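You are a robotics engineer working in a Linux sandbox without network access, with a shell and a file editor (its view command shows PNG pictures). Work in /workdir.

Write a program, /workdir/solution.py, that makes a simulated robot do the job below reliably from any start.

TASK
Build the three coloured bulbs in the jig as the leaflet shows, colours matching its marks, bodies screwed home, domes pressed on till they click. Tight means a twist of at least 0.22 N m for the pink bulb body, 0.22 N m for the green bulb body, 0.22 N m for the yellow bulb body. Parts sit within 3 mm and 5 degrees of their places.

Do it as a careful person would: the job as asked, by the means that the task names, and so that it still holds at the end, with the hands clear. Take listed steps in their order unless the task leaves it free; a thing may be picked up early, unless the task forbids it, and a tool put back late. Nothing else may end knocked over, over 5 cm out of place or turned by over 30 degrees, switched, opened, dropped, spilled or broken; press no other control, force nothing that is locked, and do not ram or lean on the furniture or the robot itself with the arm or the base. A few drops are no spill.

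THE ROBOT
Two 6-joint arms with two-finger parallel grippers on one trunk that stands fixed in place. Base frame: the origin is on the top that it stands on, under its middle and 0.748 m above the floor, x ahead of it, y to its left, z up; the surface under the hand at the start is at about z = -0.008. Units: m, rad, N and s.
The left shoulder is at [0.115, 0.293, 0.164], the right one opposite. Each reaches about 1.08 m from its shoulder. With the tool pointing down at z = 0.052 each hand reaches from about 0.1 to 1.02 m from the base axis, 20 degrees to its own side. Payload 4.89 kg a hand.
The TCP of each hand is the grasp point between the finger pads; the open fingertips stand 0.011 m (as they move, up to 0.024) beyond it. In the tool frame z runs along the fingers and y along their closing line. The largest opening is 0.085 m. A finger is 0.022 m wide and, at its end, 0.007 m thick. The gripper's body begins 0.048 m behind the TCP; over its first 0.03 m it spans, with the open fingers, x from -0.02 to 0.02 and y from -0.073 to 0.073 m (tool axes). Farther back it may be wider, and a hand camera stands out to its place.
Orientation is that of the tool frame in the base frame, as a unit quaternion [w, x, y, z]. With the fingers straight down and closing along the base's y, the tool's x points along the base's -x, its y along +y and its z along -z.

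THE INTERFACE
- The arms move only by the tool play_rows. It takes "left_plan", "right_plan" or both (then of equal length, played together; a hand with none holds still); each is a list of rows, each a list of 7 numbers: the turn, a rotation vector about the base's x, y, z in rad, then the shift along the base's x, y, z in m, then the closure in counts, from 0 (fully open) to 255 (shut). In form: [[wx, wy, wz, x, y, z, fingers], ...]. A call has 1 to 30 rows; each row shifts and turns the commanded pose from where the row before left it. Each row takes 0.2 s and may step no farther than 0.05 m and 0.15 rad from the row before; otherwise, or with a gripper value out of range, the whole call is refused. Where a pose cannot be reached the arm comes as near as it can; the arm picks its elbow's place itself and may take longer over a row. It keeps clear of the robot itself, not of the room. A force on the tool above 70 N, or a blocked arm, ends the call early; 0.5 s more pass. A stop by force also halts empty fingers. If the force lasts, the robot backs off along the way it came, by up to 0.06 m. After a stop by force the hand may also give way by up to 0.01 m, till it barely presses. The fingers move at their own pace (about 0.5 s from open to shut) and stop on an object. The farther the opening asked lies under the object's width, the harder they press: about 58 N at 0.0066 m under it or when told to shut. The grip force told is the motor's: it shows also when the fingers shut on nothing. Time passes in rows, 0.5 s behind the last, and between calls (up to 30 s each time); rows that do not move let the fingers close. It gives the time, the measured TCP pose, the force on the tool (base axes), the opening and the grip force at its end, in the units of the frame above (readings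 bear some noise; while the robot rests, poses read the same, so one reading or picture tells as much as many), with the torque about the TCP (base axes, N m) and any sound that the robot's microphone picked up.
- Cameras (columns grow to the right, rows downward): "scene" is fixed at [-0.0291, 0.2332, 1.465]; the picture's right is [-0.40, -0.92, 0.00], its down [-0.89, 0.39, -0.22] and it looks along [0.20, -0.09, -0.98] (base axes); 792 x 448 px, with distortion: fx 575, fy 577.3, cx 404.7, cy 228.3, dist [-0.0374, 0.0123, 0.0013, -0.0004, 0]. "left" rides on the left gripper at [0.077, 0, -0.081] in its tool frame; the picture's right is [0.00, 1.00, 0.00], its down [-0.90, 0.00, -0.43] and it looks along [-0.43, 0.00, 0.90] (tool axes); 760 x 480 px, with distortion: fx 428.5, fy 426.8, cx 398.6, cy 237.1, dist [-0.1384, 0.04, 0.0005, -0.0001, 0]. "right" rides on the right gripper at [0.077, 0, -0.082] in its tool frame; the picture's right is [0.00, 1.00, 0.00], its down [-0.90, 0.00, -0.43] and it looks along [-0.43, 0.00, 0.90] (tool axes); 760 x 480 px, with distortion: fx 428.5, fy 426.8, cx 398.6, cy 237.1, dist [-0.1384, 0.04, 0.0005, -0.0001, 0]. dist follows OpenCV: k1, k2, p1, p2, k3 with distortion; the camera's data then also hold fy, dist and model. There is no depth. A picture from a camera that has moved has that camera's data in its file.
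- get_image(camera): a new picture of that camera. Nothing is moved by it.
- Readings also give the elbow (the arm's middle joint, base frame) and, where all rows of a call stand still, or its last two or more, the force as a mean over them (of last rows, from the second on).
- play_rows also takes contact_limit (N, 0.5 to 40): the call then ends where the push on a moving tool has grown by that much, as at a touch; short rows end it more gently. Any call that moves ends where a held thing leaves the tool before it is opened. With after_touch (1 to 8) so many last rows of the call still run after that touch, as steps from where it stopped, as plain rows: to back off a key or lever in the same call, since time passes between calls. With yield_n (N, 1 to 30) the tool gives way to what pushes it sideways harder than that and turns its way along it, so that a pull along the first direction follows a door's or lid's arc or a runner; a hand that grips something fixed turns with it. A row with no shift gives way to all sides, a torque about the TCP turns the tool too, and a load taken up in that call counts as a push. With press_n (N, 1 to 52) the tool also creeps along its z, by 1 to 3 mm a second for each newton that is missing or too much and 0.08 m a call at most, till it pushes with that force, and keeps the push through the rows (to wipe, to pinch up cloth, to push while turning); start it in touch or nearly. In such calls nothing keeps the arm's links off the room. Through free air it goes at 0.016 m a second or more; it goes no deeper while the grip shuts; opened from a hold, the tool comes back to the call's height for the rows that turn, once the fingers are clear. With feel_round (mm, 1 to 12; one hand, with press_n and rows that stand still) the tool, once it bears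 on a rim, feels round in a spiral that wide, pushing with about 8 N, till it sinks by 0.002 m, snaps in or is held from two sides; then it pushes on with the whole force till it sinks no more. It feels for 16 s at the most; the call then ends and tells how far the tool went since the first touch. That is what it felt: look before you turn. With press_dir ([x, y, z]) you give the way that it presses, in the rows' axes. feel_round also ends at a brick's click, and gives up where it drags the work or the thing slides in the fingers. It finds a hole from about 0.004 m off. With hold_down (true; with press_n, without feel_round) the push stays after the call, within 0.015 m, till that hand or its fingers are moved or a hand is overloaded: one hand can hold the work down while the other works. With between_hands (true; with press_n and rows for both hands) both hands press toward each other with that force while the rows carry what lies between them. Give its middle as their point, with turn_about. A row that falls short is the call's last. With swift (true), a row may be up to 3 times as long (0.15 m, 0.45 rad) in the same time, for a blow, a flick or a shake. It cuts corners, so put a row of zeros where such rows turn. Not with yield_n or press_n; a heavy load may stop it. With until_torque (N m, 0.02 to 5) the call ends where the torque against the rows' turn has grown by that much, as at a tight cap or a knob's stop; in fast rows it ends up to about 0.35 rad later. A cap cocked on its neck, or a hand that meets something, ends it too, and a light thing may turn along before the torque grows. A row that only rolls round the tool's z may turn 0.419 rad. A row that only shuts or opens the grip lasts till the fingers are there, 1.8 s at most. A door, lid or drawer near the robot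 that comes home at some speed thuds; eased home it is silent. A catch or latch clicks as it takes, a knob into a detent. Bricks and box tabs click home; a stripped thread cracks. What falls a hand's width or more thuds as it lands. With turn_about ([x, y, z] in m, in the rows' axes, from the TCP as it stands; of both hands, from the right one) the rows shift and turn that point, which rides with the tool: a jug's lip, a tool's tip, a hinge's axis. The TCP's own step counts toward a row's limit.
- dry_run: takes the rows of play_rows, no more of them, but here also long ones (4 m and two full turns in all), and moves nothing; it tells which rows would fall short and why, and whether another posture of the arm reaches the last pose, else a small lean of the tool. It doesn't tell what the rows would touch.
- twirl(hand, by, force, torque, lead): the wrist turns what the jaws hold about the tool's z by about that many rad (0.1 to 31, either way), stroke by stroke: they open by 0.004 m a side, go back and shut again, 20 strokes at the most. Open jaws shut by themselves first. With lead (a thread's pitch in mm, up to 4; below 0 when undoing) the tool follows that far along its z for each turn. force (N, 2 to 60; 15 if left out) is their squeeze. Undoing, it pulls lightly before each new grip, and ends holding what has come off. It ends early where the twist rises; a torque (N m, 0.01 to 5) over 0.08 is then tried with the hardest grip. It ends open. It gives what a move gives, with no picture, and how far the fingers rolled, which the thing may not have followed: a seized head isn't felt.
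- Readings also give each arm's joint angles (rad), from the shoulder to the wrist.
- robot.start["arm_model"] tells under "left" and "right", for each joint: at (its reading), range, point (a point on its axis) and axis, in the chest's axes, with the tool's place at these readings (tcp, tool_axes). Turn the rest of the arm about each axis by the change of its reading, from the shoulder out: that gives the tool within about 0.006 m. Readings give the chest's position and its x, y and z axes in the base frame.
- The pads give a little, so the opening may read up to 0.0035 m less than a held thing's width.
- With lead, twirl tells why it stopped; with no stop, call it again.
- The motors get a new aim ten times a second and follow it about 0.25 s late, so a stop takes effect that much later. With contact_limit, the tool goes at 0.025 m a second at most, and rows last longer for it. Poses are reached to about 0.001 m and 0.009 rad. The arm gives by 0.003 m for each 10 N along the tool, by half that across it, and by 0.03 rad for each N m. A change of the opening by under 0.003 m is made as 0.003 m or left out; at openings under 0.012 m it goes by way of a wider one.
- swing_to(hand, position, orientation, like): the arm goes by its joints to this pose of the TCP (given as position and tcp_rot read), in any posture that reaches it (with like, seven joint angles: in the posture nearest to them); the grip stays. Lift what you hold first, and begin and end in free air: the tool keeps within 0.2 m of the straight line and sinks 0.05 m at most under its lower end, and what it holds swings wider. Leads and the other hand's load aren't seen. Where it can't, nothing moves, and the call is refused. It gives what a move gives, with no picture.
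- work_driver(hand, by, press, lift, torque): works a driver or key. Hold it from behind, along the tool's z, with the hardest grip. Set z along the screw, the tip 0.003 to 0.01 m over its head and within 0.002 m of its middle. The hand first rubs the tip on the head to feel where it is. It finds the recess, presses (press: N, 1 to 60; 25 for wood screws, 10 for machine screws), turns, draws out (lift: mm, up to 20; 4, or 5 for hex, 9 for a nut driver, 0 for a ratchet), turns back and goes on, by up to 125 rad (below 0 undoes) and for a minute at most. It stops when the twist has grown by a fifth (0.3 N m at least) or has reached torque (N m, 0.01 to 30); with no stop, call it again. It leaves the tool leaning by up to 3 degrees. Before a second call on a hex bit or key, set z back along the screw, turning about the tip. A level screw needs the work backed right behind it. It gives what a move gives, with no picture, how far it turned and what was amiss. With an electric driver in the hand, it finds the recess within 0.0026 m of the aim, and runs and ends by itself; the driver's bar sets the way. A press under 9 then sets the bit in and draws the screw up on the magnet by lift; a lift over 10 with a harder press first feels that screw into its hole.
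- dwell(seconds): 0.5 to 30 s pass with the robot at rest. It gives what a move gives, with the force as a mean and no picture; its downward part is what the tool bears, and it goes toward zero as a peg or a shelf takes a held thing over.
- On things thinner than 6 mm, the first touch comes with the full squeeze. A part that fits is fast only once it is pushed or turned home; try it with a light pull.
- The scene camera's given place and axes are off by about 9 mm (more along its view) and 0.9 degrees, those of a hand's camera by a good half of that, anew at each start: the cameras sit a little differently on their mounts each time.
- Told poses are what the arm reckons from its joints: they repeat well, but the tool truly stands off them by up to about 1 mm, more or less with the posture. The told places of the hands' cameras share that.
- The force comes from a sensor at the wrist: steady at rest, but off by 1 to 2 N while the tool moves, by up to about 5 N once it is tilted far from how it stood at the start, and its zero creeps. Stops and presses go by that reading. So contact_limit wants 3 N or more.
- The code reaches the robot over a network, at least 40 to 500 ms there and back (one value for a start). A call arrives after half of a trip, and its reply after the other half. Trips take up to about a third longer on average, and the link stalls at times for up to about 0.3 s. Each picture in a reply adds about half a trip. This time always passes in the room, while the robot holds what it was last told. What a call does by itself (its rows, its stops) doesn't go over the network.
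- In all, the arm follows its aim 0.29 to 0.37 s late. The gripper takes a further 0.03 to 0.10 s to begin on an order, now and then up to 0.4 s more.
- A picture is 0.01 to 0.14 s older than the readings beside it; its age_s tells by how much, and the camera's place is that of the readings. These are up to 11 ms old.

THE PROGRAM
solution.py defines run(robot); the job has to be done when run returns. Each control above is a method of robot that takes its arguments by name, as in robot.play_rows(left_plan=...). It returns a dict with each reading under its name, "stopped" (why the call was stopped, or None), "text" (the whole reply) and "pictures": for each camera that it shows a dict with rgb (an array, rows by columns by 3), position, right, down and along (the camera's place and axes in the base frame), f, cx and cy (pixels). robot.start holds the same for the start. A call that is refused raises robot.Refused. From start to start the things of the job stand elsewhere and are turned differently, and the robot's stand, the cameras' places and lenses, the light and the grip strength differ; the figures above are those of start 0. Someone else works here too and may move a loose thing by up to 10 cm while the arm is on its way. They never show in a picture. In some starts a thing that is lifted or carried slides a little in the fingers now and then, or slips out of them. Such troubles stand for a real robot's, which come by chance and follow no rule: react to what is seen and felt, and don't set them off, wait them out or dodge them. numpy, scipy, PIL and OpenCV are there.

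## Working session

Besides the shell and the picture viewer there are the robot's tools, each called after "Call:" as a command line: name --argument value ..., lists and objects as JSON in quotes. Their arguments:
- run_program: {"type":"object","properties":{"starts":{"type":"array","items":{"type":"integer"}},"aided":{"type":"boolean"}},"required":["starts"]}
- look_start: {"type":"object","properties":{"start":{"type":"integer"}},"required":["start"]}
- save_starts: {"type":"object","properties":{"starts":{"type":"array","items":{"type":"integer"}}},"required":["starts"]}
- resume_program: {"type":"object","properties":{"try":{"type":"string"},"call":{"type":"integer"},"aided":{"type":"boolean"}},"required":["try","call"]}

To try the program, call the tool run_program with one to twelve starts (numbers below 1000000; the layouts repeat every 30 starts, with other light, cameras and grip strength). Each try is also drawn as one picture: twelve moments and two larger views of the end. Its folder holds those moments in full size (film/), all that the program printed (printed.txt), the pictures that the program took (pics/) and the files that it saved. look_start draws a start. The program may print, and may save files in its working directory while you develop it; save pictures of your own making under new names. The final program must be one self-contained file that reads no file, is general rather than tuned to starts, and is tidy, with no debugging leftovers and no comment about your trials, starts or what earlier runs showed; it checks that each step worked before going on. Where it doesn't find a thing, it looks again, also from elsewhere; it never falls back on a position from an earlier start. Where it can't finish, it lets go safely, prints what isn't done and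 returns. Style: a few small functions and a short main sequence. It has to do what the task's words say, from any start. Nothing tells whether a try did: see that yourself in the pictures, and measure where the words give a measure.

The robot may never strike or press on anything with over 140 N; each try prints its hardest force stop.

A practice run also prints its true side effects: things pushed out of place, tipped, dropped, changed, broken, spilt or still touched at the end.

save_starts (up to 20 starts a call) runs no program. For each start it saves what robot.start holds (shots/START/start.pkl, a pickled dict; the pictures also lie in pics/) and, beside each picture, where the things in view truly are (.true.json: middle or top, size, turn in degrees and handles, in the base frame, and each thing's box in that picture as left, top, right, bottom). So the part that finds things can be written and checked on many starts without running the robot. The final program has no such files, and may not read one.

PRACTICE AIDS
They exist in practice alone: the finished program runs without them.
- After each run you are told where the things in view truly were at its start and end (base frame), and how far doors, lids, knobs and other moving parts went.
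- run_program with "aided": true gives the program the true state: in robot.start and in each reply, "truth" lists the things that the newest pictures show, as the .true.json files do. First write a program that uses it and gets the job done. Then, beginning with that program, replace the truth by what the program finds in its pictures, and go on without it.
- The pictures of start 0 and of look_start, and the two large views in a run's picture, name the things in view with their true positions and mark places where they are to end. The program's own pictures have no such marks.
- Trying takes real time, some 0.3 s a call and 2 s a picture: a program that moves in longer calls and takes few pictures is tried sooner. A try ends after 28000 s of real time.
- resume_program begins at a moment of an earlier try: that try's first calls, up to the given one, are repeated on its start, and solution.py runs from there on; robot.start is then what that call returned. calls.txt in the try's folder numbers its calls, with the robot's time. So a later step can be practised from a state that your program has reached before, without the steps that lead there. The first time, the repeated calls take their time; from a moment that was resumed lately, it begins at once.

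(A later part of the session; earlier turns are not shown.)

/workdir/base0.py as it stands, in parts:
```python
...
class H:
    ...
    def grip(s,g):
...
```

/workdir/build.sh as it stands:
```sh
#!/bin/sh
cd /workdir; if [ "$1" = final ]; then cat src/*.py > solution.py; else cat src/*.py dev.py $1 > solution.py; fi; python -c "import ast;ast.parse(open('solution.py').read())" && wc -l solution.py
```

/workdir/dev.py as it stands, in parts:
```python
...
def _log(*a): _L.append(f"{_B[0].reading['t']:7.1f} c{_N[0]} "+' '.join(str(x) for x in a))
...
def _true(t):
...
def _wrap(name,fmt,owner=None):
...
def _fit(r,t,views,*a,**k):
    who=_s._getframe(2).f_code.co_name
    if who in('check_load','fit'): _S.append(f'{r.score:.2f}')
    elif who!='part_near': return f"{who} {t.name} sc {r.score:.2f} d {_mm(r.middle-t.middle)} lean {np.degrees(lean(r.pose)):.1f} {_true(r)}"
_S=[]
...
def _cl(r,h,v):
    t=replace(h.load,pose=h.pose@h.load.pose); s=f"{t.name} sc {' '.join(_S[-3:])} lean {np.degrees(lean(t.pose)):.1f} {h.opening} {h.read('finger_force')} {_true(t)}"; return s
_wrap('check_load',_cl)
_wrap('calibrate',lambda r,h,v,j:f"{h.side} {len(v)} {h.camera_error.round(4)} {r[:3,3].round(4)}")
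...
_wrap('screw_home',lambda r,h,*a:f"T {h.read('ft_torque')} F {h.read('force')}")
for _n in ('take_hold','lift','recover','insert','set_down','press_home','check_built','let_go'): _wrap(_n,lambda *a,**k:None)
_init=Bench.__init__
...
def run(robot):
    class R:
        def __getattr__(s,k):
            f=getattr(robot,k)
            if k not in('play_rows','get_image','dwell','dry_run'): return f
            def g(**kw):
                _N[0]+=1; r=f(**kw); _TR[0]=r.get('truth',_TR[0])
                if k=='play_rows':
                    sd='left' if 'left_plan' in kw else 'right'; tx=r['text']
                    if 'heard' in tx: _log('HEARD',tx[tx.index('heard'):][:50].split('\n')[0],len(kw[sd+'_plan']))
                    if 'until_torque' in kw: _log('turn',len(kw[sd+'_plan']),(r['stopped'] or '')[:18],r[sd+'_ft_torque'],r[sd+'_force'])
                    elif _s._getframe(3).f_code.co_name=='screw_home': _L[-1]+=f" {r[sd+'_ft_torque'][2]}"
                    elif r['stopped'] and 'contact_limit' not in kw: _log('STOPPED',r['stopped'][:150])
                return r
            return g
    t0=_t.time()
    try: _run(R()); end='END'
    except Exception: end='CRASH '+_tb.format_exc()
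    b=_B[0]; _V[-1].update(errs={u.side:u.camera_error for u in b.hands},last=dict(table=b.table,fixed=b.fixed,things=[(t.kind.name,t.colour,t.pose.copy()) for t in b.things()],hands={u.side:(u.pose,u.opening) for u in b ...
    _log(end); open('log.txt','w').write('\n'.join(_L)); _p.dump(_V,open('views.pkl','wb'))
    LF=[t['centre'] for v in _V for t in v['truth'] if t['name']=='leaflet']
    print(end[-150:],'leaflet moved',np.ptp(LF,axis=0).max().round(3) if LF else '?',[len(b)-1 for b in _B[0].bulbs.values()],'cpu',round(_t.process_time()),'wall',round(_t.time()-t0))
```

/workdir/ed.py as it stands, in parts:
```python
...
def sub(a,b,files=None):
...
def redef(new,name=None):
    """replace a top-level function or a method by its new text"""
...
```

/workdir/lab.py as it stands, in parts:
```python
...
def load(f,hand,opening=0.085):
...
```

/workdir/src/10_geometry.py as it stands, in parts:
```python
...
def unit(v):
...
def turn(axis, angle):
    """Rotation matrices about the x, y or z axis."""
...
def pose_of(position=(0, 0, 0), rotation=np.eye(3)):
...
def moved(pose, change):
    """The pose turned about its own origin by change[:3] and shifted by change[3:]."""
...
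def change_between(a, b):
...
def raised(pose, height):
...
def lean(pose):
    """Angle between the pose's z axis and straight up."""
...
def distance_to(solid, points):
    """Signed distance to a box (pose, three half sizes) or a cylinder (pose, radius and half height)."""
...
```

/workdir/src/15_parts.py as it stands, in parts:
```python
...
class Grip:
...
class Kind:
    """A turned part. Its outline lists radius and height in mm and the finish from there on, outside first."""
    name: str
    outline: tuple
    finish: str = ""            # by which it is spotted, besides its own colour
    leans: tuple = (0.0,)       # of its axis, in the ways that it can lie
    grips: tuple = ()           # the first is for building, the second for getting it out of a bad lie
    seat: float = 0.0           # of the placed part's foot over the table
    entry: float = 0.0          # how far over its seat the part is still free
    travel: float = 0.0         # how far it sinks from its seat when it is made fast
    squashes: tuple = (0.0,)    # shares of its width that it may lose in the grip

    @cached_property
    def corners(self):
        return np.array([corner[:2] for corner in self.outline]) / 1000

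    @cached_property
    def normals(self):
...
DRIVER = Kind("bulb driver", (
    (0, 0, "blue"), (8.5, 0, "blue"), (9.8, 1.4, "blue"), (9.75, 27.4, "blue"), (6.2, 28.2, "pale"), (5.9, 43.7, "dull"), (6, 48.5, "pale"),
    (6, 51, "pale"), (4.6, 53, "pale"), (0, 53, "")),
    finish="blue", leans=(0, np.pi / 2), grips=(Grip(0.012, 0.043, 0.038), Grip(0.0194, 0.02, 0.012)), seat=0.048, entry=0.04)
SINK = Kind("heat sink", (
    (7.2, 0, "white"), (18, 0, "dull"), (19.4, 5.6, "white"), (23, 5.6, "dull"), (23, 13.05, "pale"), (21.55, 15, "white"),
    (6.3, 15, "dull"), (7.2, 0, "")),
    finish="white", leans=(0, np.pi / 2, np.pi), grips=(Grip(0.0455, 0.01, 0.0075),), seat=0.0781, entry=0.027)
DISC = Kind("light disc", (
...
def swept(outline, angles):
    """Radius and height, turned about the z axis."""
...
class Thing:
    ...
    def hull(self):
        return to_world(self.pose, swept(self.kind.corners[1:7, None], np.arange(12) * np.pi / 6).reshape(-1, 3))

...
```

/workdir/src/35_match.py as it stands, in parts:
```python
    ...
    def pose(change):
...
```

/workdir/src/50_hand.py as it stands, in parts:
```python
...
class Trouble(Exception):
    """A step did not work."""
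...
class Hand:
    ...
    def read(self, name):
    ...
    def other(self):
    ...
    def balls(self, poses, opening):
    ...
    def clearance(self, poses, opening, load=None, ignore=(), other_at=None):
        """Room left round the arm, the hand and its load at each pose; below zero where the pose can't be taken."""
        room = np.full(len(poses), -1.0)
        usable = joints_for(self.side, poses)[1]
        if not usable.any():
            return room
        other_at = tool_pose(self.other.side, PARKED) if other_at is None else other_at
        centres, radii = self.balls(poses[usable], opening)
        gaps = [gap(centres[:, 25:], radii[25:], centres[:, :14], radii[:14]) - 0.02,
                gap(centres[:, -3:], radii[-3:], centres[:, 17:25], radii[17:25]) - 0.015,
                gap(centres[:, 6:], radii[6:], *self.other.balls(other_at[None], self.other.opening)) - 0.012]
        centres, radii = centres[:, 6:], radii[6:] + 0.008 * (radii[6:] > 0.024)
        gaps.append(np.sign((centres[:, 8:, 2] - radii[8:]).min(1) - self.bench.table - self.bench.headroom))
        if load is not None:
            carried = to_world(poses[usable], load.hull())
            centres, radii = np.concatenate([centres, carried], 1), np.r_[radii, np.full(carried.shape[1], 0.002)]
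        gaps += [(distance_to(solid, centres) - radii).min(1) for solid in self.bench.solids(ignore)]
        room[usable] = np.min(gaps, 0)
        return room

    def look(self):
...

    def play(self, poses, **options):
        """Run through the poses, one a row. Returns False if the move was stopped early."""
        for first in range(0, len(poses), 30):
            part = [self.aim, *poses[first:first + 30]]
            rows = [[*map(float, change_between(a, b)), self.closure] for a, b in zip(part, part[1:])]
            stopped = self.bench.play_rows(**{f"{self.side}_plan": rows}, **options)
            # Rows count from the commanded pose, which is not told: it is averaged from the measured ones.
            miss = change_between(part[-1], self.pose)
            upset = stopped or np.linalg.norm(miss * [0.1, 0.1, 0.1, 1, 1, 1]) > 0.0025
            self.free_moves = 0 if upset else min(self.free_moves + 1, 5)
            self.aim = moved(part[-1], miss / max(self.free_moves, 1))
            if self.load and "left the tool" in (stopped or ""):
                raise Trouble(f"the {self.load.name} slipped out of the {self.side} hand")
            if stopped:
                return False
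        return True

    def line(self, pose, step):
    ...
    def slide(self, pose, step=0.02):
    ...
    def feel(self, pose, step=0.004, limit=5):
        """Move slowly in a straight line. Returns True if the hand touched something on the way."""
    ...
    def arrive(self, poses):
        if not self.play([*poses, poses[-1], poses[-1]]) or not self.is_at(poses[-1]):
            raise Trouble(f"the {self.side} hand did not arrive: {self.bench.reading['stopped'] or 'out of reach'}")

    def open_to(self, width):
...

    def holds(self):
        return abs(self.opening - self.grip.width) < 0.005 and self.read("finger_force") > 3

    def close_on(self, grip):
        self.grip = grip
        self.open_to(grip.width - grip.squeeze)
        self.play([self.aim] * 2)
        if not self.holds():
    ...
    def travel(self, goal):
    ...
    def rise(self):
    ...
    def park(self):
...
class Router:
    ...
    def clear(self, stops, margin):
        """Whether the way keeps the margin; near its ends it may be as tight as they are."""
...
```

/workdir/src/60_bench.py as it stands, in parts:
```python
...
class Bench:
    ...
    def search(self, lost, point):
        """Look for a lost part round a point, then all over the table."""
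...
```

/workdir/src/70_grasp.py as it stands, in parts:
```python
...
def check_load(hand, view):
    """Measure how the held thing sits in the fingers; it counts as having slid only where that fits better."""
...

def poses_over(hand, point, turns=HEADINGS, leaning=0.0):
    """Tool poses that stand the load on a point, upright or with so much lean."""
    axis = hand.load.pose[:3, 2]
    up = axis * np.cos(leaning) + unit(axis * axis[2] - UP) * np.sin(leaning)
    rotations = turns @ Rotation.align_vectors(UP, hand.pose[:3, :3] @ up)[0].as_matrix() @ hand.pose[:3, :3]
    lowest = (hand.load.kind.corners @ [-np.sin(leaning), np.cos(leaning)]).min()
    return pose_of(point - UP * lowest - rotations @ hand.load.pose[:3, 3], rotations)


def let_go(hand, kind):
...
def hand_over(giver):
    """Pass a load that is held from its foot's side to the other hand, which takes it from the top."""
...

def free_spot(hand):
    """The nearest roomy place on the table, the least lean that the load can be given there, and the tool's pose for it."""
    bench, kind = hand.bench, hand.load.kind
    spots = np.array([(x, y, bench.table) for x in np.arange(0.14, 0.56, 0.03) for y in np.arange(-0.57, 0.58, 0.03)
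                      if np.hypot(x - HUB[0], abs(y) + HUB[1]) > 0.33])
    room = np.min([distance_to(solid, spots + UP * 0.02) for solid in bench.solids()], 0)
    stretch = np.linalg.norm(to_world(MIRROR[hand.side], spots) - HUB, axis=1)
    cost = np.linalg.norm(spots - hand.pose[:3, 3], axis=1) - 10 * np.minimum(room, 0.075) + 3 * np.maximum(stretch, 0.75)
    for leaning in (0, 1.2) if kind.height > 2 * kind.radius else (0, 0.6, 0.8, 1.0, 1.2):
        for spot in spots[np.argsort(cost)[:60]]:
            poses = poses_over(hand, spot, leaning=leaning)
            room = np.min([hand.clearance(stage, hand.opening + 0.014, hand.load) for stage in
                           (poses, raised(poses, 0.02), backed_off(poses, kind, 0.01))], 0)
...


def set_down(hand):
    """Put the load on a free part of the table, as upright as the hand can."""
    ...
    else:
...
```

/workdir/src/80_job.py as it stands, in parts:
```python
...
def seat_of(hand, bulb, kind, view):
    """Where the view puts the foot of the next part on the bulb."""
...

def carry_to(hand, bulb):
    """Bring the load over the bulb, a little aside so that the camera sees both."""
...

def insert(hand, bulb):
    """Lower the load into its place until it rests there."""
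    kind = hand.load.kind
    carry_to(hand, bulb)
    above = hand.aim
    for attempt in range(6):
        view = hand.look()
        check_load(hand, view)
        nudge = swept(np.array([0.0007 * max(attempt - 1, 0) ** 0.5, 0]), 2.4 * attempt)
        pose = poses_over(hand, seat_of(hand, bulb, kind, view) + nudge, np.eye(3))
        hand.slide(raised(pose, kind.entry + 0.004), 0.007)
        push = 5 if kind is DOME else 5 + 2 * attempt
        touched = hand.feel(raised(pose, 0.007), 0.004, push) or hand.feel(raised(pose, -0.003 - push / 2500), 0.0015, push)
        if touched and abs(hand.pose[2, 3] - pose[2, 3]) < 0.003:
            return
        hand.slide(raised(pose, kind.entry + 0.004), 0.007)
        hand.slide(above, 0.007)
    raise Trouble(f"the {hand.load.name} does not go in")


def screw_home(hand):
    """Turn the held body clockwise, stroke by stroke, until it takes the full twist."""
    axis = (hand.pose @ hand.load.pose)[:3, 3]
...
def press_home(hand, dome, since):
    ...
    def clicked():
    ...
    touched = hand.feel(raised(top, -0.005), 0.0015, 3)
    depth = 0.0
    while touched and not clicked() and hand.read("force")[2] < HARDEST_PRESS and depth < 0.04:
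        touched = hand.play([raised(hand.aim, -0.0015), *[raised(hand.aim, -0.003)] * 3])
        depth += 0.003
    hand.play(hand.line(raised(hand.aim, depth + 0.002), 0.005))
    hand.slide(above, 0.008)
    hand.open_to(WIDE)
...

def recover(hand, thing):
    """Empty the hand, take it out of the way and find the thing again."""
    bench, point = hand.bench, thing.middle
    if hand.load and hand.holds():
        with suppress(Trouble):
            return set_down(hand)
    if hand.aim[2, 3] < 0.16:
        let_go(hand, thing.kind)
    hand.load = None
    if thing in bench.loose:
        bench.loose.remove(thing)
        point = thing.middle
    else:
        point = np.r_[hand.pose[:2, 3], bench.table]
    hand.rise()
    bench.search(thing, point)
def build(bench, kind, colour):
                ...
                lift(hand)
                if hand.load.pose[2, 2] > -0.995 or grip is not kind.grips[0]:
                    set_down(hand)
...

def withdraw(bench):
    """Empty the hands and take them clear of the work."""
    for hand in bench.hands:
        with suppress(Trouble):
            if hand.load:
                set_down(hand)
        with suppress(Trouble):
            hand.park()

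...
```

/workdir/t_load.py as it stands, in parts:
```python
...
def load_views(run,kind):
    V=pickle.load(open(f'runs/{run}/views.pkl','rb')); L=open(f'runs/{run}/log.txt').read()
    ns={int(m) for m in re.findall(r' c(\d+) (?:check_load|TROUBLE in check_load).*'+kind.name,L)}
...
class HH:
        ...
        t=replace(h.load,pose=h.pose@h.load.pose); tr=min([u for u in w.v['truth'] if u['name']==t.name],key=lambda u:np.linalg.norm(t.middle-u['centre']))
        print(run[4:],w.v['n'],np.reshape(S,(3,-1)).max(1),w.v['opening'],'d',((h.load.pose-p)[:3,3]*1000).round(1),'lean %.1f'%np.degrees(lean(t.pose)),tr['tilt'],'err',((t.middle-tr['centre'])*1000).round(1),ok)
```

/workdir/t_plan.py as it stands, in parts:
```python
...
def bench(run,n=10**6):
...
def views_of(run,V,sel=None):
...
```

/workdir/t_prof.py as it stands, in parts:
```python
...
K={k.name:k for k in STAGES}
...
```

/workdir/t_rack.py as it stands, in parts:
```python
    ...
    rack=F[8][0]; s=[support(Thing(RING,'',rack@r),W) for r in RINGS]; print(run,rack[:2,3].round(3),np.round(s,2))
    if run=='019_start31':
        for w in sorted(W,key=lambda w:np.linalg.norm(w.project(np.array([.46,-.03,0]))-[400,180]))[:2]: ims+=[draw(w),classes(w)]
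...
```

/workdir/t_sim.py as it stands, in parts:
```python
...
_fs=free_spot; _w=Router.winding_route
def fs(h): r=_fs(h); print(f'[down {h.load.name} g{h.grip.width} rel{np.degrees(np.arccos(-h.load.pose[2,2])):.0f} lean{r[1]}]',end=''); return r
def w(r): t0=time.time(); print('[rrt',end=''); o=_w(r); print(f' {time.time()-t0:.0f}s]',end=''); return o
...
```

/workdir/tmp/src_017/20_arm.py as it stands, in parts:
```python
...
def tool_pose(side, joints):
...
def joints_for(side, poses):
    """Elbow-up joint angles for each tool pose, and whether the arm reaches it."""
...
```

View /workdir/tmp/s.png

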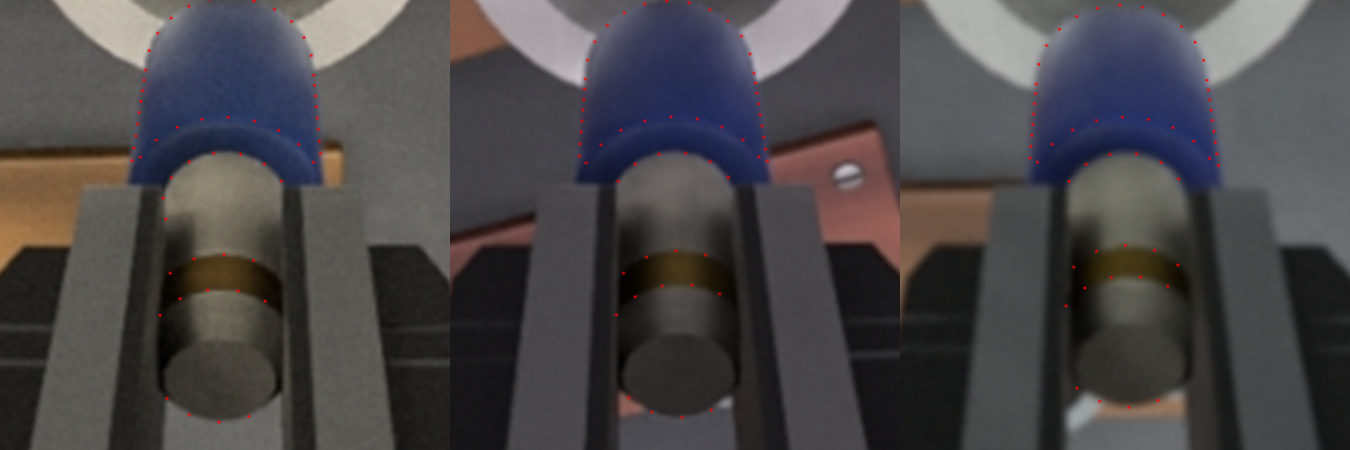

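```bash
cd /workdir && cat > tmp/e.py <<'E'
from ed import *
sub('''(9.8, 1.4, "blue"), (9.75, 27.4, "blue"), (6.2, 28.2, "pale"), (5.9, 43.7, "dull"), (6, 48.5, "pale"),
    (6, 51, "pale"),''','''(9.8, 1.4, "blue"), (9.8, 26.5, "blue"), (8.5, 28, "blue"), (6.1, 28, "pale"), (6, 44, "dull"),
    (6, 48.5, "pale"), (6, 51, "pale"),''')
sub('''swept(self.kind.corners[1:7, None], np.arange(12) * np.pi / 6)''','''swept(self.kind.corners[1:10, None], np.arange(10) * np.pi / 5)''')
E
python - < tmp/e.py; python t_slip.py DRIVER; cat > tmp/b.py <<'E'
from t_load import *
run='019_start31'; V=pickle.load(open(f'runs/{run}/views.pkl','rb'))
for w in views_of(run,V,lambda i,v:v['n'] in (99,305,310)):
    h=HH(); h.pose=w.v['pose']; k,c,p=w.v['load']; h.load=Thing(K[k],c,p.copy()); check_load(h,w)
    t=replace(h.load,pose=h.pose@h.load.pose); tr=min([u for u in w.v['truth'] if u['name']==t.name],key=lambda u:np.linalg.norm(t.middle-u['centre']))
    print(k,'lean %.1f'%np.degrees(lean(t.pose)),tr['tilt'],'err',((t.middle-tr['centre'])*1000).round(1))
E
python - < tmp/b.py
```

```text
DRIVER 0.9s ref [0.69 0.76 0.79]
  xy [0.  0.4 0.5 0.8 1. ] z [0.  1.2 1.6 2.2 2.4]
  xy [0.2 0.4 0.5 0.8 1. ] z [0.7 1.3 1.3 1.9 2.8]
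  xy [0.4 0.6 1.1 1.3 1.5] z [1.1 1.8 2.7 2.8 4.1]
bulb body lean 8.4 8 err [-0.3 -1.1  0.1]
bulb driver lean 0.2 0 err [-0.1 -0.8 -0.1]
bulb driver lean 0.4 1 err [ 0.4 -0.4  0. ]
```

```bash
cd /workdir && cat > tmp/e.py <<'E'
from ed import *
sub('''            miss = change_between(part[-1], self.pose)
            upset = stopped or np.linalg.norm(miss * [0.1, 0.1, 0.1, 1, 1, 1]) > 0.0025
            self.free_moves = 0 if upset else min(self.free_moves + 1, 5)
            self.aim = moved(part[-1], miss / max(self.free_moves, 1))
''','''            self.track_aim(part[-1], stopped)
''')
sub('''            # Rows count from the commanded pose, which is not told: it is averaged from the measured ones.
''','')
sub('''    def play(self, poses, **options):''','''    def track_aim(self, goal, stopped):
        """Rows count from the commanded pose, which is not told: it is averaged from the poses measured in free air."""
        miss = change_between(goal, self.pose)
        held_back = not stopped and self.read("force") @ unit(miss[3:]) > 4.5
        upset = stopped or np.linalg.norm(miss * [0.1, 0.1, 0.1, 1, 1, 1]) > 0.0025
        self.free_moves = 0 if upset else min(self.free_moves + 1, 5)
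        self.aim = goal if held_back else moved(goal, miss / max(self.free_moves, 1))

    def play(self, poses, **options):''')
sub('''    depth = 0.0
    while touched and not clicked() and hand.read("force")[2] < HARDEST_PRESS and depth < 0.04:
        touched = hand.play([raised(hand.aim, -0.0015), *[raised(hand.aim, -0.003)] * 3])
        depth += 0.003
    hand.play(hand.line(raised(hand.aim, depth + 0.002), 0.005))
''','''    for _ in range(14):
        if touched and not clicked() and hand.read("force")[2] < HARDEST_PRESS:
            touched = hand.play([raised(hand.aim, -0.0015), *[raised(hand.aim, -0.003)] * 3])
    hand.play(hand.line(raised(top, 0.015), 0.005))
''')
sub('''{self.bench.reading['stopped'] or 'out of reach'}''','''{self.bench.reading['stopped'] or 'it fell short'}''')
sub('''    travel: float = 0.0 ''','''    leeway: float = 0.004       # a touch this near to the seat's height means that the part is in
    travel: float = 0.0 ''')
sub('''seat=0.048, entry=0.04)''','''
    seat=0.048, entry=0.04, leeway=0.0055)''')
sub('''Grip(0.0194, 0.02, 0.012)), \n''','''Grip(0.0194, 0.02, 0.012)),\n''')
sub('''seat=0.0781, entry=0.027)''','''seat=0.0781, entry=0.027, leeway=0.003)''')
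redef('''
def insert(hand, bulb):
    """Lower the load into its place until it rests there; later attempts aim a little aside and push harder."""
    kind = hand.load.kind
    carry_to(hand, bulb)
    above = hand.aim
    for attempt in range(6):
        view = hand.look()
        check_load(hand, view)
        if not is_straight(hand.load):
            raise Trouble(f"the {hand.load.name} has turned in the fingers")
        nudge = swept(np.array([0.0007 * max(attempt - 1, 0) ** 0.5, 0]), 2.4 * attempt)
        push = 5 if kind is DOME else 5 + 2 * attempt
        pose = poses_over(hand, seat_of(hand, bulb, kind, view) + nudge, np.eye(3))
        hand.slide(raised(pose, kind.entry + 0.004), 0.007)
        touched = hand.feel(raised(pose, 0.007), 0.004, push) or hand.feel(raised(pose, -kind.leeway - push / 2500), 0.0015, push)
        if touched and abs(hand.pose[2, 3] - pose[2, 3]) < kind.leeway:
            return
        hand.slide(raised(pose, kind.entry + 0.004), 0.007)
        hand.slide(above, 0.007)
    raise Trouble(f"the {hand.load.name} does not go in")
''')
sub('''def carry_to(hand, bulb):''','''def is_straight(load, within=0.35):
    """Whether the load's axis runs along the fingers."""
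    return load.pose[2, 2] < -np.cos(within)


def carry_to(hand, bulb):''')
sub('''if hand.load.pose[2, 2] > -0.995 or grip is not kind.grips[0]:''','''if not is_straight(hand.load, 0.1) or grip is not kind.grips[0]:''')
sub('''def free_spot(hand):
    """The nearest roomy place on the table, the least lean that the load can be given there, and the tool's pose for it."""''',
'''def free_spot(hand, away):
    """A roomy place on the table about so far away, the least lean that the load can be given there, and the tool's pose for it."""''')
sub('''    cost = np.linalg.norm(spots - hand.pose[:3, 3], axis=1) - 10''','''    cost = abs(np.hypot(*(spots - hand.pose[:3, 3]).T[:2]) - away) - 10''')
redef('''
def set_down(hand, away=0.0):
    """Put the load on a free part of the table, as upright as the hand can."""
    check_load(hand, hand.look())
    if not is_straight(hand.load, UPSIDE_DOWN):
        hand = hand_over(hand)
    spot, leaning, pose = free_spot(hand, away)
    hand.travel(raised(pose, 0.03))
    check_load(hand, hand.look())
    pose = poses_over(hand, spot, np.eye(3), leaning)
    hand.slide(raised(pose, 0.025), 0.005)
    if hand.feel(raised(pose, 0.008)):
        hand.slide(raised(pose, 0.04), 0.005)
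        raise Trouble(f"something lies under the {hand.load.name}")
    hand.feel(raised(pose, -0.002), 0.0015, 3)
    thing = replace(hand.load, pose=pose_of(spot))
    let_go(hand, thing.kind)
    if leaning:
        hand.bench.search(thing, spot)
    else:
        hand.bench.loose.append(thing)


def empty_hands(bench):
    """Set down what the hands hold; failing that, lower it until it rests on something."""
    for away in (0, 0.12, 0.2, None):
        for hand in bench.hands:
            with suppress(Trouble):
                if hand.load and hand.holds() and away is not None:
                    set_down(hand, away)
                elif hand.load and hand.holds():
                    hand.feel(raised(hand.aim, bench.table - hand.aim[2, 3]))
                    let_go(hand, hand.load.kind)
''','def set_down')
E
python - < tmp/e.py; cat > tmp/b.py <<'E'
from t_plan import *
for run,n,dz in (('019_start66',270,(0,.005,.025)),('017_start2',302,(0,-.019))):
    b,V=bench(run,n); v=[u for u in V if u['n']==n][0]; h=b.hands[1]
    for d in dz:
        c,r=h.balls(raised(v['pose'],d)[None],v['opening']); oc,orr=h.other.balls(tool_pose('left',PARKED)[None],.085)
        G=np.linalg.norm(c[0][:,None]-oc[0],axis=-1)-r[:,None]-orr; i,j=np.unravel_index(G.argmin(),G.shape)
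        M=np.array([distance_to(s,c[0])-r for s in MAST])
        print(run,d,'other',G.min().round(4),i,j,len(r),'mast',M.min().round(4),np.unravel_index(M.argmin(),M.shape),joints_for('right',raised(v['pose'],d)[None])[0].round(2))
E
python - < tmp/b.py
```

```text
019_start66 0 other 0.0199 60 2 69 mast 0.0533 (np.int64(2), np.int64(14)) [[ 1.19  0.78  1.4   2.31  1.28 -1.14]]
019_start66 0.005 other 0.0199 60 2 69 mast 0.0542 (np.int64(2), np.int64(14)) [[ 1.19  0.77  1.4   2.3   1.28 -1.14]]
019_start66 0.025 other 0.0216 60 2 69 mast 0.0579 (np.int64(2), np.int64(14)) [[ 1.19  0.74  1.39  2.26  1.28 -1.14]]
017_start2 0 other 0.0199 65 9 69 mast 0.0206 (np.int64(2), np.int64(14)) [[1.22 1.03 0.78 1.81 1.57 0.18]]
017_start2 -0.019 other 0.0245 45 2 69 mast 0.0198 (np.int64(2), np.int64(14)) [[1.22 1.05 0.8  1.85 1.57 0.18]]
```

```bash
cd /workdir && cat > tmp/e.py <<'E'
from ed import *
sub('''    check_load(hand, hand.look())
    if not is_straight(hand.load, UPSIDE_DOWN):''','''    with suppress(Trouble):
        check_load(hand, hand.look())
    if not is_straight(hand.load, UPSIDE_DOWN):''')
sub('''    hand.travel(raised(pose, 0.03))
    check_load(hand, hand.look())
''','''    hand.travel(raised(pose, 0.03))
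    with suppress(Trouble):
        check_load(hand, hand.look())
''')
redef('''
def empty_hands(bench):
    """Set down what the hands hold; failing that, lower it until it rests on something."""
    for away in (0, 0.12, 0.2):
        for hand in filter(Hand.is_laden, bench.hands):
            with suppress(Trouble):
                set_down(hand, away)
    for hand in filter(Hand.is_laden, bench.hands):
        with suppress(Trouble):
            hand.feel(raised(hand.aim, bench.table - hand.aim[2, 3]))
            let_go(hand, hand.load.kind)
    for hand in bench.hands:
        hand.load = None
''')
redef('''
    def holds(self):
        return abs(self.opening - self.grip.width) < 0.005 and self.read("finger_force") > 2

    def is_laden(self):
        return self.load is not None and self.opening > 0.004 and self.read("finger_force") > 2
''')
redef('''
def recover(hand, thing):
    """Empty the hands, take them out of the way and find the thing again."""
    bench, known = hand.bench, len(hand.bench.loose)
    empty_hands(bench)
    if len(bench.loose) > known:
        return
    if hand.aim[2, 3] < 0.16:
        with suppress(Trouble):
            let_go(hand, thing.kind)
    point = thing.middle if thing in bench.loose else np.r_[hand.pose[:2, 3], bench.table]
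    bench.loose = [other for other in bench.loose if other is not thing]
    hand.rise()
    bench.search(thing, point)
''')
redef('''
def withdraw(bench):
    """Empty the hands and take them clear of the work."""
    empty_hands(bench)
    for hand in bench.hands:
        with suppress(Trouble):
            hand.park()
''')
sub('''                gap(centres[:, 6:], radii[6:], *self.other.balls(other_at[None], self.other.opening)) - 0.012]''',
'''                (gap(centres[:, 6:], radii[6:], *self.other.balls(other_at[None], self.other.opening)) - 0.012) / 2]''')
s=open('src/80_job.py').read(); a=s.index('def is_straight'); b=s.index('def carry_to'); f=s[a:b]; open('src/80_job.py','w').write(s[:a]+s[b:])
sub('def poses_over(',f+'def poses_over(')
E
python - < tmp/e.py; sed -i 's/def fs(h): r=_fs(h)/def fs(h,a): r=_fs(h,a)/' t_sim.py
python - <<'E'
s=open('/workdir/dev.py').read()
s=s.replace("if who in('check_load','fit'): _S.append(f'{r.score:.2f}')","if who=='fit_load': pass").replace("_wrap('check_load',_cl)","_wrap('fit_load',lambda r,*a:_S.append(f'{r.score:.2f}'))\n_wrap('check_load',_cl)")
s=s.replace("""sc {' '.join(_S[-3:])} lean""","""sc {' '.join(_S[:2])} {max(_S)} lean""").replace("{_true(t)}\"; return s","{_true(t)}\"; _S.clear(); return s")
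s=s.replace("'check_built','let_go'","'check_built','let_go','hand_over','free_spot'").replace("'wall',round(_t.time()-t0))","'wall',round(_t.time()-t0),'MB',__import__('resource').getrusage(0).ru_maxrss//1024)")
open('/workdir/dev.py','w').write(s)
E
cat > drop.py <<'E'


# ---- development only: drop one part of each kind on purpose, to try the recovery
_ins=insert; _done=set(); _rng=[None]
def insert(hand,bulb):
    k=hand.load.kind
    if _rng[0] is None: _rng[0]=np.random.default_rng(int(abs(bulb[0].pose[1,3])*1e6))
    if k in _done: return _ins(hand,bulb)
    _done.add(k); rng=_rng[0]; spot,_,pose=free_spot(hand,0.1)
    for _ in range(200):
        tilt=rng.choice([0.3,1.3,2.0,2.0]); p=pose_of(spot+UP*rng.uniform(.1,.24 if tilt>1.5 else .16),turn('z',rng.uniform(-3,3))@turn('y',tilt)@DOWNWARD)
        if hand.clearance(p[None],WIDE)[0]>.02: break
    hand.travel(p); _log('DROP',hand.load.name,tilt,p[:3,3].round(3)); l,hand.load=hand.load,None; hand.open_to(WIDE); hand.play([hand.aim]*10); hand.load=l
    raise Trouble('dropped '+l.name)
E
(timeout 500 python t_sim.py 017_start15,017_start2,019_start66 0 0 & timeout 500 python t_sim.py 017_start17,017_start20 0.5 0 1; wait) 2>&1 | cut -c1-400; ./build.sh
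```

```text
017_start15 0 [down green bulb body g0.024 rel63 lean1.2][down green bulb body g0.0555 rel45 lean0]ok rows 1925 11s
017_start2 0 [down heat sink g0.0455 rel9 lean0][down heat sink g0.0455 rel27 lean0]ok rows 2144 8s
019_start66 0 [down heat sink g0.0455 rel18 lean0][down heat sink g0.0455 rel9 lean0][down yellow light disc g0.0192 rel27 lean0]ok rows 1965 9s
017_start17 0 [down pink bulb body g0.0555 rel45 lean0]ok rows 1585 6s
017_start17 1 [down pink bulb body g0.0555 rel0 lean0][down green bulb body g0.0555 rel0 lean0][down bulb driver g0.0194 rel63 lean1.2][down heat sink g0.0455 rel27 lean0]ok rows 2249 16s
017_start20 0 [down yellow light disc g0.0192 rel27 lean0][rrt 2s]ok rows 1672 8s
017_start20 1 [down pink bulb body g0.0555 rel0 lean0][down green bulb body g0.0555 rel27 lean0][down bulb driver g0.0194 rel63 lean1.2][rrtTrying again: the right arm finds no clear way.
FAIL the right arm finds no clear way pink light disc [-0.0439 -0.2101  0.0039] 2.4
1514 solution.py
```

Call:
run_program --starts '[31,38,42,43,44,46,83,48]' --aided true

```text
start 31: the program ran to its end; ended at 1181 s after 482 calls; force stops 0; side effects: none; picture: runs/021_start31/film.png
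truly, at the start (base frame, m): bulb driver middle [0.531, 0.182, 0.023], turned -2.0 degrees; heat sink middle [0.216, 0.163, 0.004], turned -90.0 degrees; pink light disc middle [0.219, -0.051, 0.003], turned 107.0 degrees; bulb driver middle [0.447, 0.191, 0.023], turned 24.0 degrees; heat sink middle [0.259, 0.255, 0.004], turned -59.0 degrees; green light disc middle [0.476, -0.217, 0.003], turned -22.0 degrees; bulb driver middle [0.165, 0.089, 0.023], turned -64.0 degrees; heat sink middle [0.528, 0.118, 0.004], turned -40.0 degrees; yellow light disc middle [0.169, -0.356, 0.003], turned -44.0 degrees; pink bulb body middle [0.362, 0.189, 0.028], turned 6.0 degrees; pink bulb dome middle [0.589, -0.288, 0.018], turned -21.0 degrees; green bulb body middle [0.133, -0.009, 0.028], turned -127.0 degrees; green bulb dome middle [0.389, -0.202, 0.018], turned -99.0 degrees; yellow bulb body middle [0.476, -0.026, 0.028], turned -61.0 degrees; yellow bulb dome middle [0.322, -0.442, 0.018], turned -16.0 degrees; leaflet middle [0.704, 0.035, 0.13], turned -84.0 degrees
truly, at the end (base frame, m): pink bulb body middle [0.314, 0.099, 0.05], turned 171.0 degrees; pink bulb dome middle [0.314, 0.099, 0.102], turned 25.0 degrees; green bulb body middle [0.312, -0.001, 0.05], turned -52.0 degrees; green bulb dome middle [0.312, -0.001, 0.102], turned -54.0 degrees; yellow bulb body middle [0.31, -0.101, 0.05], turned 119.0 degrees; yellow bulb dome middle [0.31, -0.101, 0.102], turned -1.0 degrees
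All three bulbs are built.
END leaflet moved 0.0 [5, 5, 5] cpu 57 wall 890 MB 239

start 38: the program ran to its end; ended at 1171 s after 515 calls; force stops 0; side effects: none; picture: runs/021_start38/film.png
truly, at the start (base frame, m): bulb driver middle [0.381, 0.032, 0.02], turned 82.0 degrees; heat sink middle [0.481, 0.066, 0.001], turned -133.0 degrees; pink light disc middle [0.14, -0.558, 0.0], turned -152.0 degrees; bulb driver middle [0.185, -0.046, 0.02], turned -175.0 degrees; heat sink middle [0.075, 0.091, 0.001], turned -98.0 degrees; green light disc middle [0.197, -0.343, 0.0], turned -143.0 degrees; bulb driver middle [0.129, 0.135, 0.02], turned 18.0 degrees; yellow light disc middle [0.405, -0.547, 0.0], turned 172.0 degrees; pink bulb body middle [0.515, -0.183, 0.025], turned 175.0 degrees; pink bulb dome middle [0.204, -0.474, 0.015], turned -153.0 degrees; green bulb body middle [0.169, -0.24, 0.025], turned -98.0 degrees; green bulb dome middle [0.358, -0.435, 0.015], turned 67.0 degrees; yellow bulb body middle [0.244, 0.098, 0.025], turned -134.0 degrees; yellow bulb dome middle [0.459, -0.373, 0.015], turned -68.0 degrees; leaflet middle [0.702, -0.113, 0.126], turned -93.0 degrees
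truly, at the end (base frame, m): bulb driver middle [0.307, -0.036, 0.068], turned 67.0 degrees; heat sink middle [0.307, -0.036, 0.079], turned -153.0 degrees; pink light disc middle [0.307, -0.037, 0.093], turned -62.0 degrees; bulb driver middle [0.306, -0.137, 0.068], turned 170.0 degrees; heat sink middle [0.306, -0.137, 0.079], turned -68.0 degrees; green light disc middle [0.306, -0.137, 0.093], turned -83.0 degrees; heat sink middle [0.305, -0.237, 0.079], turned 0.0 degrees; pink bulb body middle [0.306, -0.037, 0.047], turned 24.0 degrees; pink bulb dome middle [0.306, -0.037, 0.099], turned -48.0 degrees; green bulb body middle [0.305, -0.137, 0.047], turned 97.0 degrees; green bulb dome middle [0.305, -0.137, 0.099], turned 128.0 degrees; yellow bulb body middle [0.305, -0.237, 0.047], turned 31.0 degrees; yellow bulb dome middle [0.305, -0.237, 0.099], turned -38.0 degrees
Trying again: the pink light disc is not where it was.
All three bulbs are built.
END leaflet moved 0.0 [5, 5, 5] cpu 85 wall 942 MB 235

start 42: the program ran to its end; ended at 1167 s after 484 calls; force stops 0; side effects: none; picture: runs/021_start42/film.png
truly, at the start (base frame, m): bulb driver middle [0.426, 0.206, 0.02], turned 33.0 degrees; heat sink middle [0.627, 0.208, 0.001], turned -156.0 degrees; pink light disc middle [0.172, -0.202, 0.0], turned -58.0 degrees; bulb driver middle [0.499, 0.068, 0.02], turned 159.0 degrees; heat sink middle [0.285, 0.425, 0.001], turned -117.0 degrees; green light disc middle [0.27, -0.159, 0.0], turned -61.0 degrees; bulb driver middle [0.125, 0.189, 0.02], turned -173.0 degrees; heat sink middle [0.413, 0.337, 0.001], turned -65.0 degrees; yellow light disc middle [0.203, -0.376, 0.0], turned 39.0 degrees; pink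 bulb body middle [0.178, 0.123, 0.025], turned -150.0 degrees; pink bulb dome middle [0.095, -0.118, 0.015], turned -29.0 degrees; green bulb body middle [0.381, -0.149, 0.025], turned 26.0 degrees; green bulb dome middle [0.108, -0.288, 0.015], turned -18.0 degrees; yellow bulb body middle [0.315, 0.304, 0.025], turned -51.0 degrees; yellow bulb dome middle [0.165, 0.003, 0.015], turned 153.0 degrees; leaflet middle [0.639, -0.073, 0.126], turned -100.0 degrees
truly, at the end (base frame, m): pink bulb body middle [0.316, 0.159, 0.047], turned 45.0 degrees; pink bulb dome middle [0.316, 0.159, 0.099], turned -29.0 degrees; green bulb body middle [0.295, 0.061, 0.047], turned -124.0 degrees; green bulb dome middle [0.295, 0.061, 0.099], turned 27.0 degrees; yellow bulb body middle [0.274, -0.037, 0.047], turned 84.0 degrees; yellow bulb dome middle [0.274, -0.037, 0.099], turned 168.0 degrees
All three bulbs are built.
END leaflet moved 0.0 [5, 5, 5] cpu 65 wall 893 MB 236

start 43: the program ran to its end; ended at 1308 s after 503 calls; force stops 0; side effects: none; picture: runs/021_start43/film.png
truly, at the start (base frame, m): bulb driver middle [0.371, 0.247, 0.02], turned 131.0 degrees; heat sink middle [0.179, 0.32, 0.001], turned -163.0 degrees; pink light disc middle [0.295, -0.192, 0.0], turned 34.0 degrees; bulb driver middle [0.158, 0.002, 0.02], turned 78.0 degrees; heat sink middle [0.132, 0.104, 0.001], turned 104.0 degrees; green light disc middle [0.164, -0.284, 0.0], turned 125.0 degrees; bulb driver middle [0.397, 0.353, 0.02], turned -128.0 degrees; heat sink middle [0.077, 0.292, 0.001], turned -97.0 degrees; yellow light disc middle [0.496, -0.318, 0.0], turned -51.0 degrees; pink bulb body middle [0.043, 0.139, 0.025], turned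 -87.0 degrees; pink bulb dome middle [0.196, -0.419, 0.015], turned 27.0 degrees; green bulb body middle [0.215, 0.217, 0.025], turned -19.0 degrees; green bulb dome middle [0.48, 0.039, 0.015], turned -173.0 degrees; yellow bulb body middle [0.406, 0.15, 0.025], turned 50.0 degrees; yellow bulb dome middle [0.427, -0.162, 0.015], turned 85.0 degrees; leaflet middle [0.656, 0.018, 0.126], turned -76.0 degrees
truly, at the end (base frame, m): bulb driver middle [0.278, -0.069, 0.068], turned 172.0 degrees; heat sink middle [0.278, -0.069, 0.079], turned -171.0 degrees; yellow light disc middle [0.278, -0.069, 0.093], turned -7.0 degrees; pink bulb body middle [0.238, 0.127, 0.047], turned 123.0 degrees; pink bulb dome middle [0.238, 0.127, 0.099], turned 71.0 degrees; green bulb body middle [0.258, 0.029, 0.047], turned 166.0 degrees; green bulb dome middle [0.258, 0.029, 0.099], turned 172.0 degrees; yellow bulb body middle [0.278, -0.069, 0.047], turned -153.0 degrees; yellow bulb dome middle [0.278, -0.069, 0.099], turned 117.0 degrees
All three bulbs are built.
END leaflet moved 0.0 [5, 5, 5] cpu 67 wall 995 MB 230

start 44: the program ran to its end; ended at 1130 s after 458 calls; force stops 0; side effects: none; picture: runs/021_start44/film.png
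truly, at the start (base frame, m): bulb driver middle [0.13, -0.106, 0.026], turned 114.0 degrees; heat sink middle [0.147, -0.03, 0.007], turned -46.0 degrees; pink light disc middle [0.198, -0.105, 0.005], turned 157.0 degrees; bulb driver middle [0.422, 0.142, 0.026], turned 152.0 degrees; heat sink middle [0.231, 0.403, 0.007], turned 47.0 degrees; green light disc middle [0.518, 0.003, 0.005], turned -162.0 degrees; bulb driver middle [0.164, 0.321, 0.026], turned -93.0 degrees; heat sink middle [0.598, 0.198, 0.007], turned -78.0 degrees; yellow light disc middle [0.386, -0.384, 0.005], turned 98.0 degrees; pink bulb body middle [0.249, -0.009, 0.03], turned 60.0 degrees; pink bulb dome middle [0.415, -0.265, 0.02], turned 82.0 degrees; green bulb body middle [0.515, 0.126, 0.03], turned 2.0 degrees; green bulb dome middle [0.304, -0.408, 0.02], turned -151.0 degrees; yellow bulb body middle [0.278, 0.25, 0.03], turned 21.0 degrees; yellow bulb dome middle [0.039, -0.146, 0.02], turned -15.0 degrees; leaflet middle [0.685, -0.077, 0.132], turned -99.0 degrees
truly, at the end (base frame, m): heat sink middle [0.315, -0.133, 0.085], turned -42.0 degrees; bulb driver middle [0.315, -0.132, 0.074], turned -168.0 degrees; yellow light disc middle [0.315, -0.132, 0.098], turned 143.0 degrees; pink bulb body middle [0.317, 0.068, 0.052], turned -105.0 degrees; pink bulb dome middle [0.317, 0.068, 0.104], turned 126.0 degrees; green bulb body middle [0.316, -0.032, 0.052], turned 152.0 degrees; green bulb dome middle [0.316, -0.032, 0.104], turned -137.0 degrees; yellow bulb body middle [0.315, -0.132, 0.052], turned 156.0 degrees
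All three bulbs are built.
END leaflet moved 0.0 [5, 5, 5] cpu 52 wall 857 MB 235

start 46: the program ran to its end; ended at 1164 s after 466 calls; force stops 0; side effects: none; picture: runs/021_start46/film.png
truly, at the start (base frame, m): bulb driver middle [0.233, 0.003, 0.02], turned -14.0 degrees; heat sink middle [0.263, 0.194, 0.001], turned -91.0 degrees; bulb driver middle [0.398, 0.235, 0.02], turned -113.0 degrees; heat sink middle [0.475, 0.073, 0.001], turned 162.0 degrees; green light disc middle [0.188, -0.168, 0.0], turned 172.0 degrees; bulb driver middle [0.548, 0.228, 0.02], turned -23.0 degrees; heat sink middle [0.503, 0.154, 0.001], turned -157.0 degrees; yellow light disc middle [0.209, -0.47, 0.0], turned 144.0 degrees; pink bulb body middle [0.409, -0.312, 0.025], turned 164.0 degrees; pink bulb dome middle [0.32, -0.316, 0.015], turned -101.0 degrees; green bulb body middle [0.346, -0.199, 0.025], turned 110.0 degrees; green bulb dome middle [0.329, -0.493, 0.015], turned 40.0 degrees; yellow bulb body middle [0.15, -0.045, 0.025], turned -1.0 degrees; yellow bulb dome middle [0.219, -0.261, 0.015], turned -33.0 degrees; leaflet middle [0.653, -0.173, 0.126], turned -85.0 degrees; flex spool middle [0.668, -0.687, 0.024], turned -54.0 degrees
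truly, at the end (base frame, m): pink bulb body middle [0.309, 0.024, 0.047], turned 29.0 degrees; pink bulb dome middle [0.309, 0.024, 0.099], turned -57.0 degrees; green bulb body middle [0.299, -0.076, 0.047], turned -40.0 degrees; green bulb dome middle [0.299, -0.076, 0.099], turned 115.0 degrees; yellow bulb body middle [0.289, -0.175, 0.047], turned 163.0 degrees; yellow bulb dome middle [0.289, -0.175, 0.099], turned -108.0 degrees
All three bulbs are built.
END leaflet moved 0.0 [5, 5, 5] cpu 75 wall 926 MB 236

start 83: the program ran to its end; ended at 1528 s after 621 calls; force stops 0; side effects: none; picture: runs/021_start83/film.png
truly, at the start (base frame, m): bulb driver middle [0.198, -0.038, 0.019], turned -105.0 degrees; heat sink middle [0.439, 0.136, 0.0], turned -17.0 degrees; pink light disc middle [0.155, -0.361, -0.002], turned 74.0 degrees; bulb driver middle [0.203, 0.259, 0.019], turned -167.0 degrees; heat sink middle [0.348, 0.176, 0.0], turned -32.0 degrees; green light disc middle [0.196, -0.441, -0.002], turned 121.0 degrees; bulb driver middle [0.288, 0.436, 0.019], turned -99.0 degrees; heat sink middle [0.104, 0.019, 0.0], turned 141.0 degrees; yellow light disc middle [0.272, -0.381, -0.002], turned 3.0 degrees; pink bulb body middle [0.347, 0.036, 0.016], turned -106.0 degrees; pink bulb dome middle [0.057, -0.281, 0.013], turned -117.0 degrees; green bulb body middle [0.373, -0.226, 0.023], turned 93.0 degrees; green bulb dome middle [0.262, -0.276, 0.013], turned 86.0 degrees; yellow bulb body middle [0.286, 0.281, 0.023], turned -1.0 degrees; yellow bulb dome middle [0.088, -0.077, 0.013], turned -130.0 degrees; leaflet middle [0.657, 0.036, 0.125], turned -103.0 degrees
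truly, at the end (base frame, m): heat sink middle [0.265, -0.12, 0.078], turned -18.0 degrees; yellow light disc middle [0.265, -0.12, 0.091], turned 3.0 degrees; pink bulb body middle [0.289, 0.079, 0.045], turned 74.0 degrees; pink bulb dome middle [0.289, 0.079, 0.097], turned -60.0 degrees; green bulb body middle [0.277, -0.021, 0.045], turned -57.0 degrees; green bulb dome middle [0.277, -0.021, 0.097], turned 100.0 degrees; yellow bulb body middle [0.265, -0.12, 0.045], turned 119.0 degrees; yellow bulb dome middle [0.265, -0.12, 0.097], turned 171.0 degrees
All three bulbs are built.
END leaflet moved 0.0 [5, 5, 5] cpu 107 wall 1166 MB 267

start 48: the program ran to its end; ended at 1097 s after 484 calls; force stops 0; side effects: none; picture: runs/021_start48/film.png
truly, at the start (base frame, m): bulb driver middle [0.546, 0.378, 0.023], turned 97.0 degrees; heat sink middle [0.355, 0.305, 0.004], turned -106.0 degrees; pink light disc middle [0.395, -0.349, 0.002], turned -51.0 degrees; bulb driver middle [0.487, 0.331, 0.023], turned -115.0 degrees; heat sink middle [0.407, 0.205, 0.004], turned -13.0 degrees; green light disc middle [0.325, -0.217, 0.002], turned 92.0 degrees; bulb driver middle [0.39, 0.425, 0.023], turned -73.0 degrees; heat sink middle [0.433, 0.319, 0.004], turned -95.0 degrees; yellow light disc middle [0.125, 0.011, 0.002], turned 131.0 degrees; pink bulb body middle [0.516, -0.216, 0.027], turned 76.0 degrees; pink bulb dome middle [0.199, -0.212, 0.017], turned -163.0 degrees; green bulb body middle [0.432, -0.152, 0.027], turned -15.0 degrees; green bulb dome middle [0.122, -0.125, 0.017], turned 88.0 degrees; yellow bulb body middle [0.214, 0.195, 0.027], turned 29.0 degrees; yellow bulb dome middle [0.083, -0.277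, 0.017], turned 123.0 degrees; leaflet middle [0.675, 0.042, 0.129], turned -108.0 degrees
truly, at the end (base frame, m): pink bulb body middle [0.334, 0.182, 0.049], turned -59.0 degrees; pink bulb dome middle [0.334, 0.182, 0.101], turned -119.0 degrees; green bulb body middle [0.318, 0.083, 0.049], turned -165.0 degrees; green bulb dome middle [0.318, 0.083, 0.101], turned 89.0 degrees; yellow bulb body middle [0.303, -0.016, 0.049], turned -165.0 degrees; yellow bulb dome middle [0.303, -0.016, 0.101], turned 150.0 degrees
All three bulbs are built.
END leaflet moved 0.0 [5, 5, 5] cpu 54 wall 883 MB 236
```

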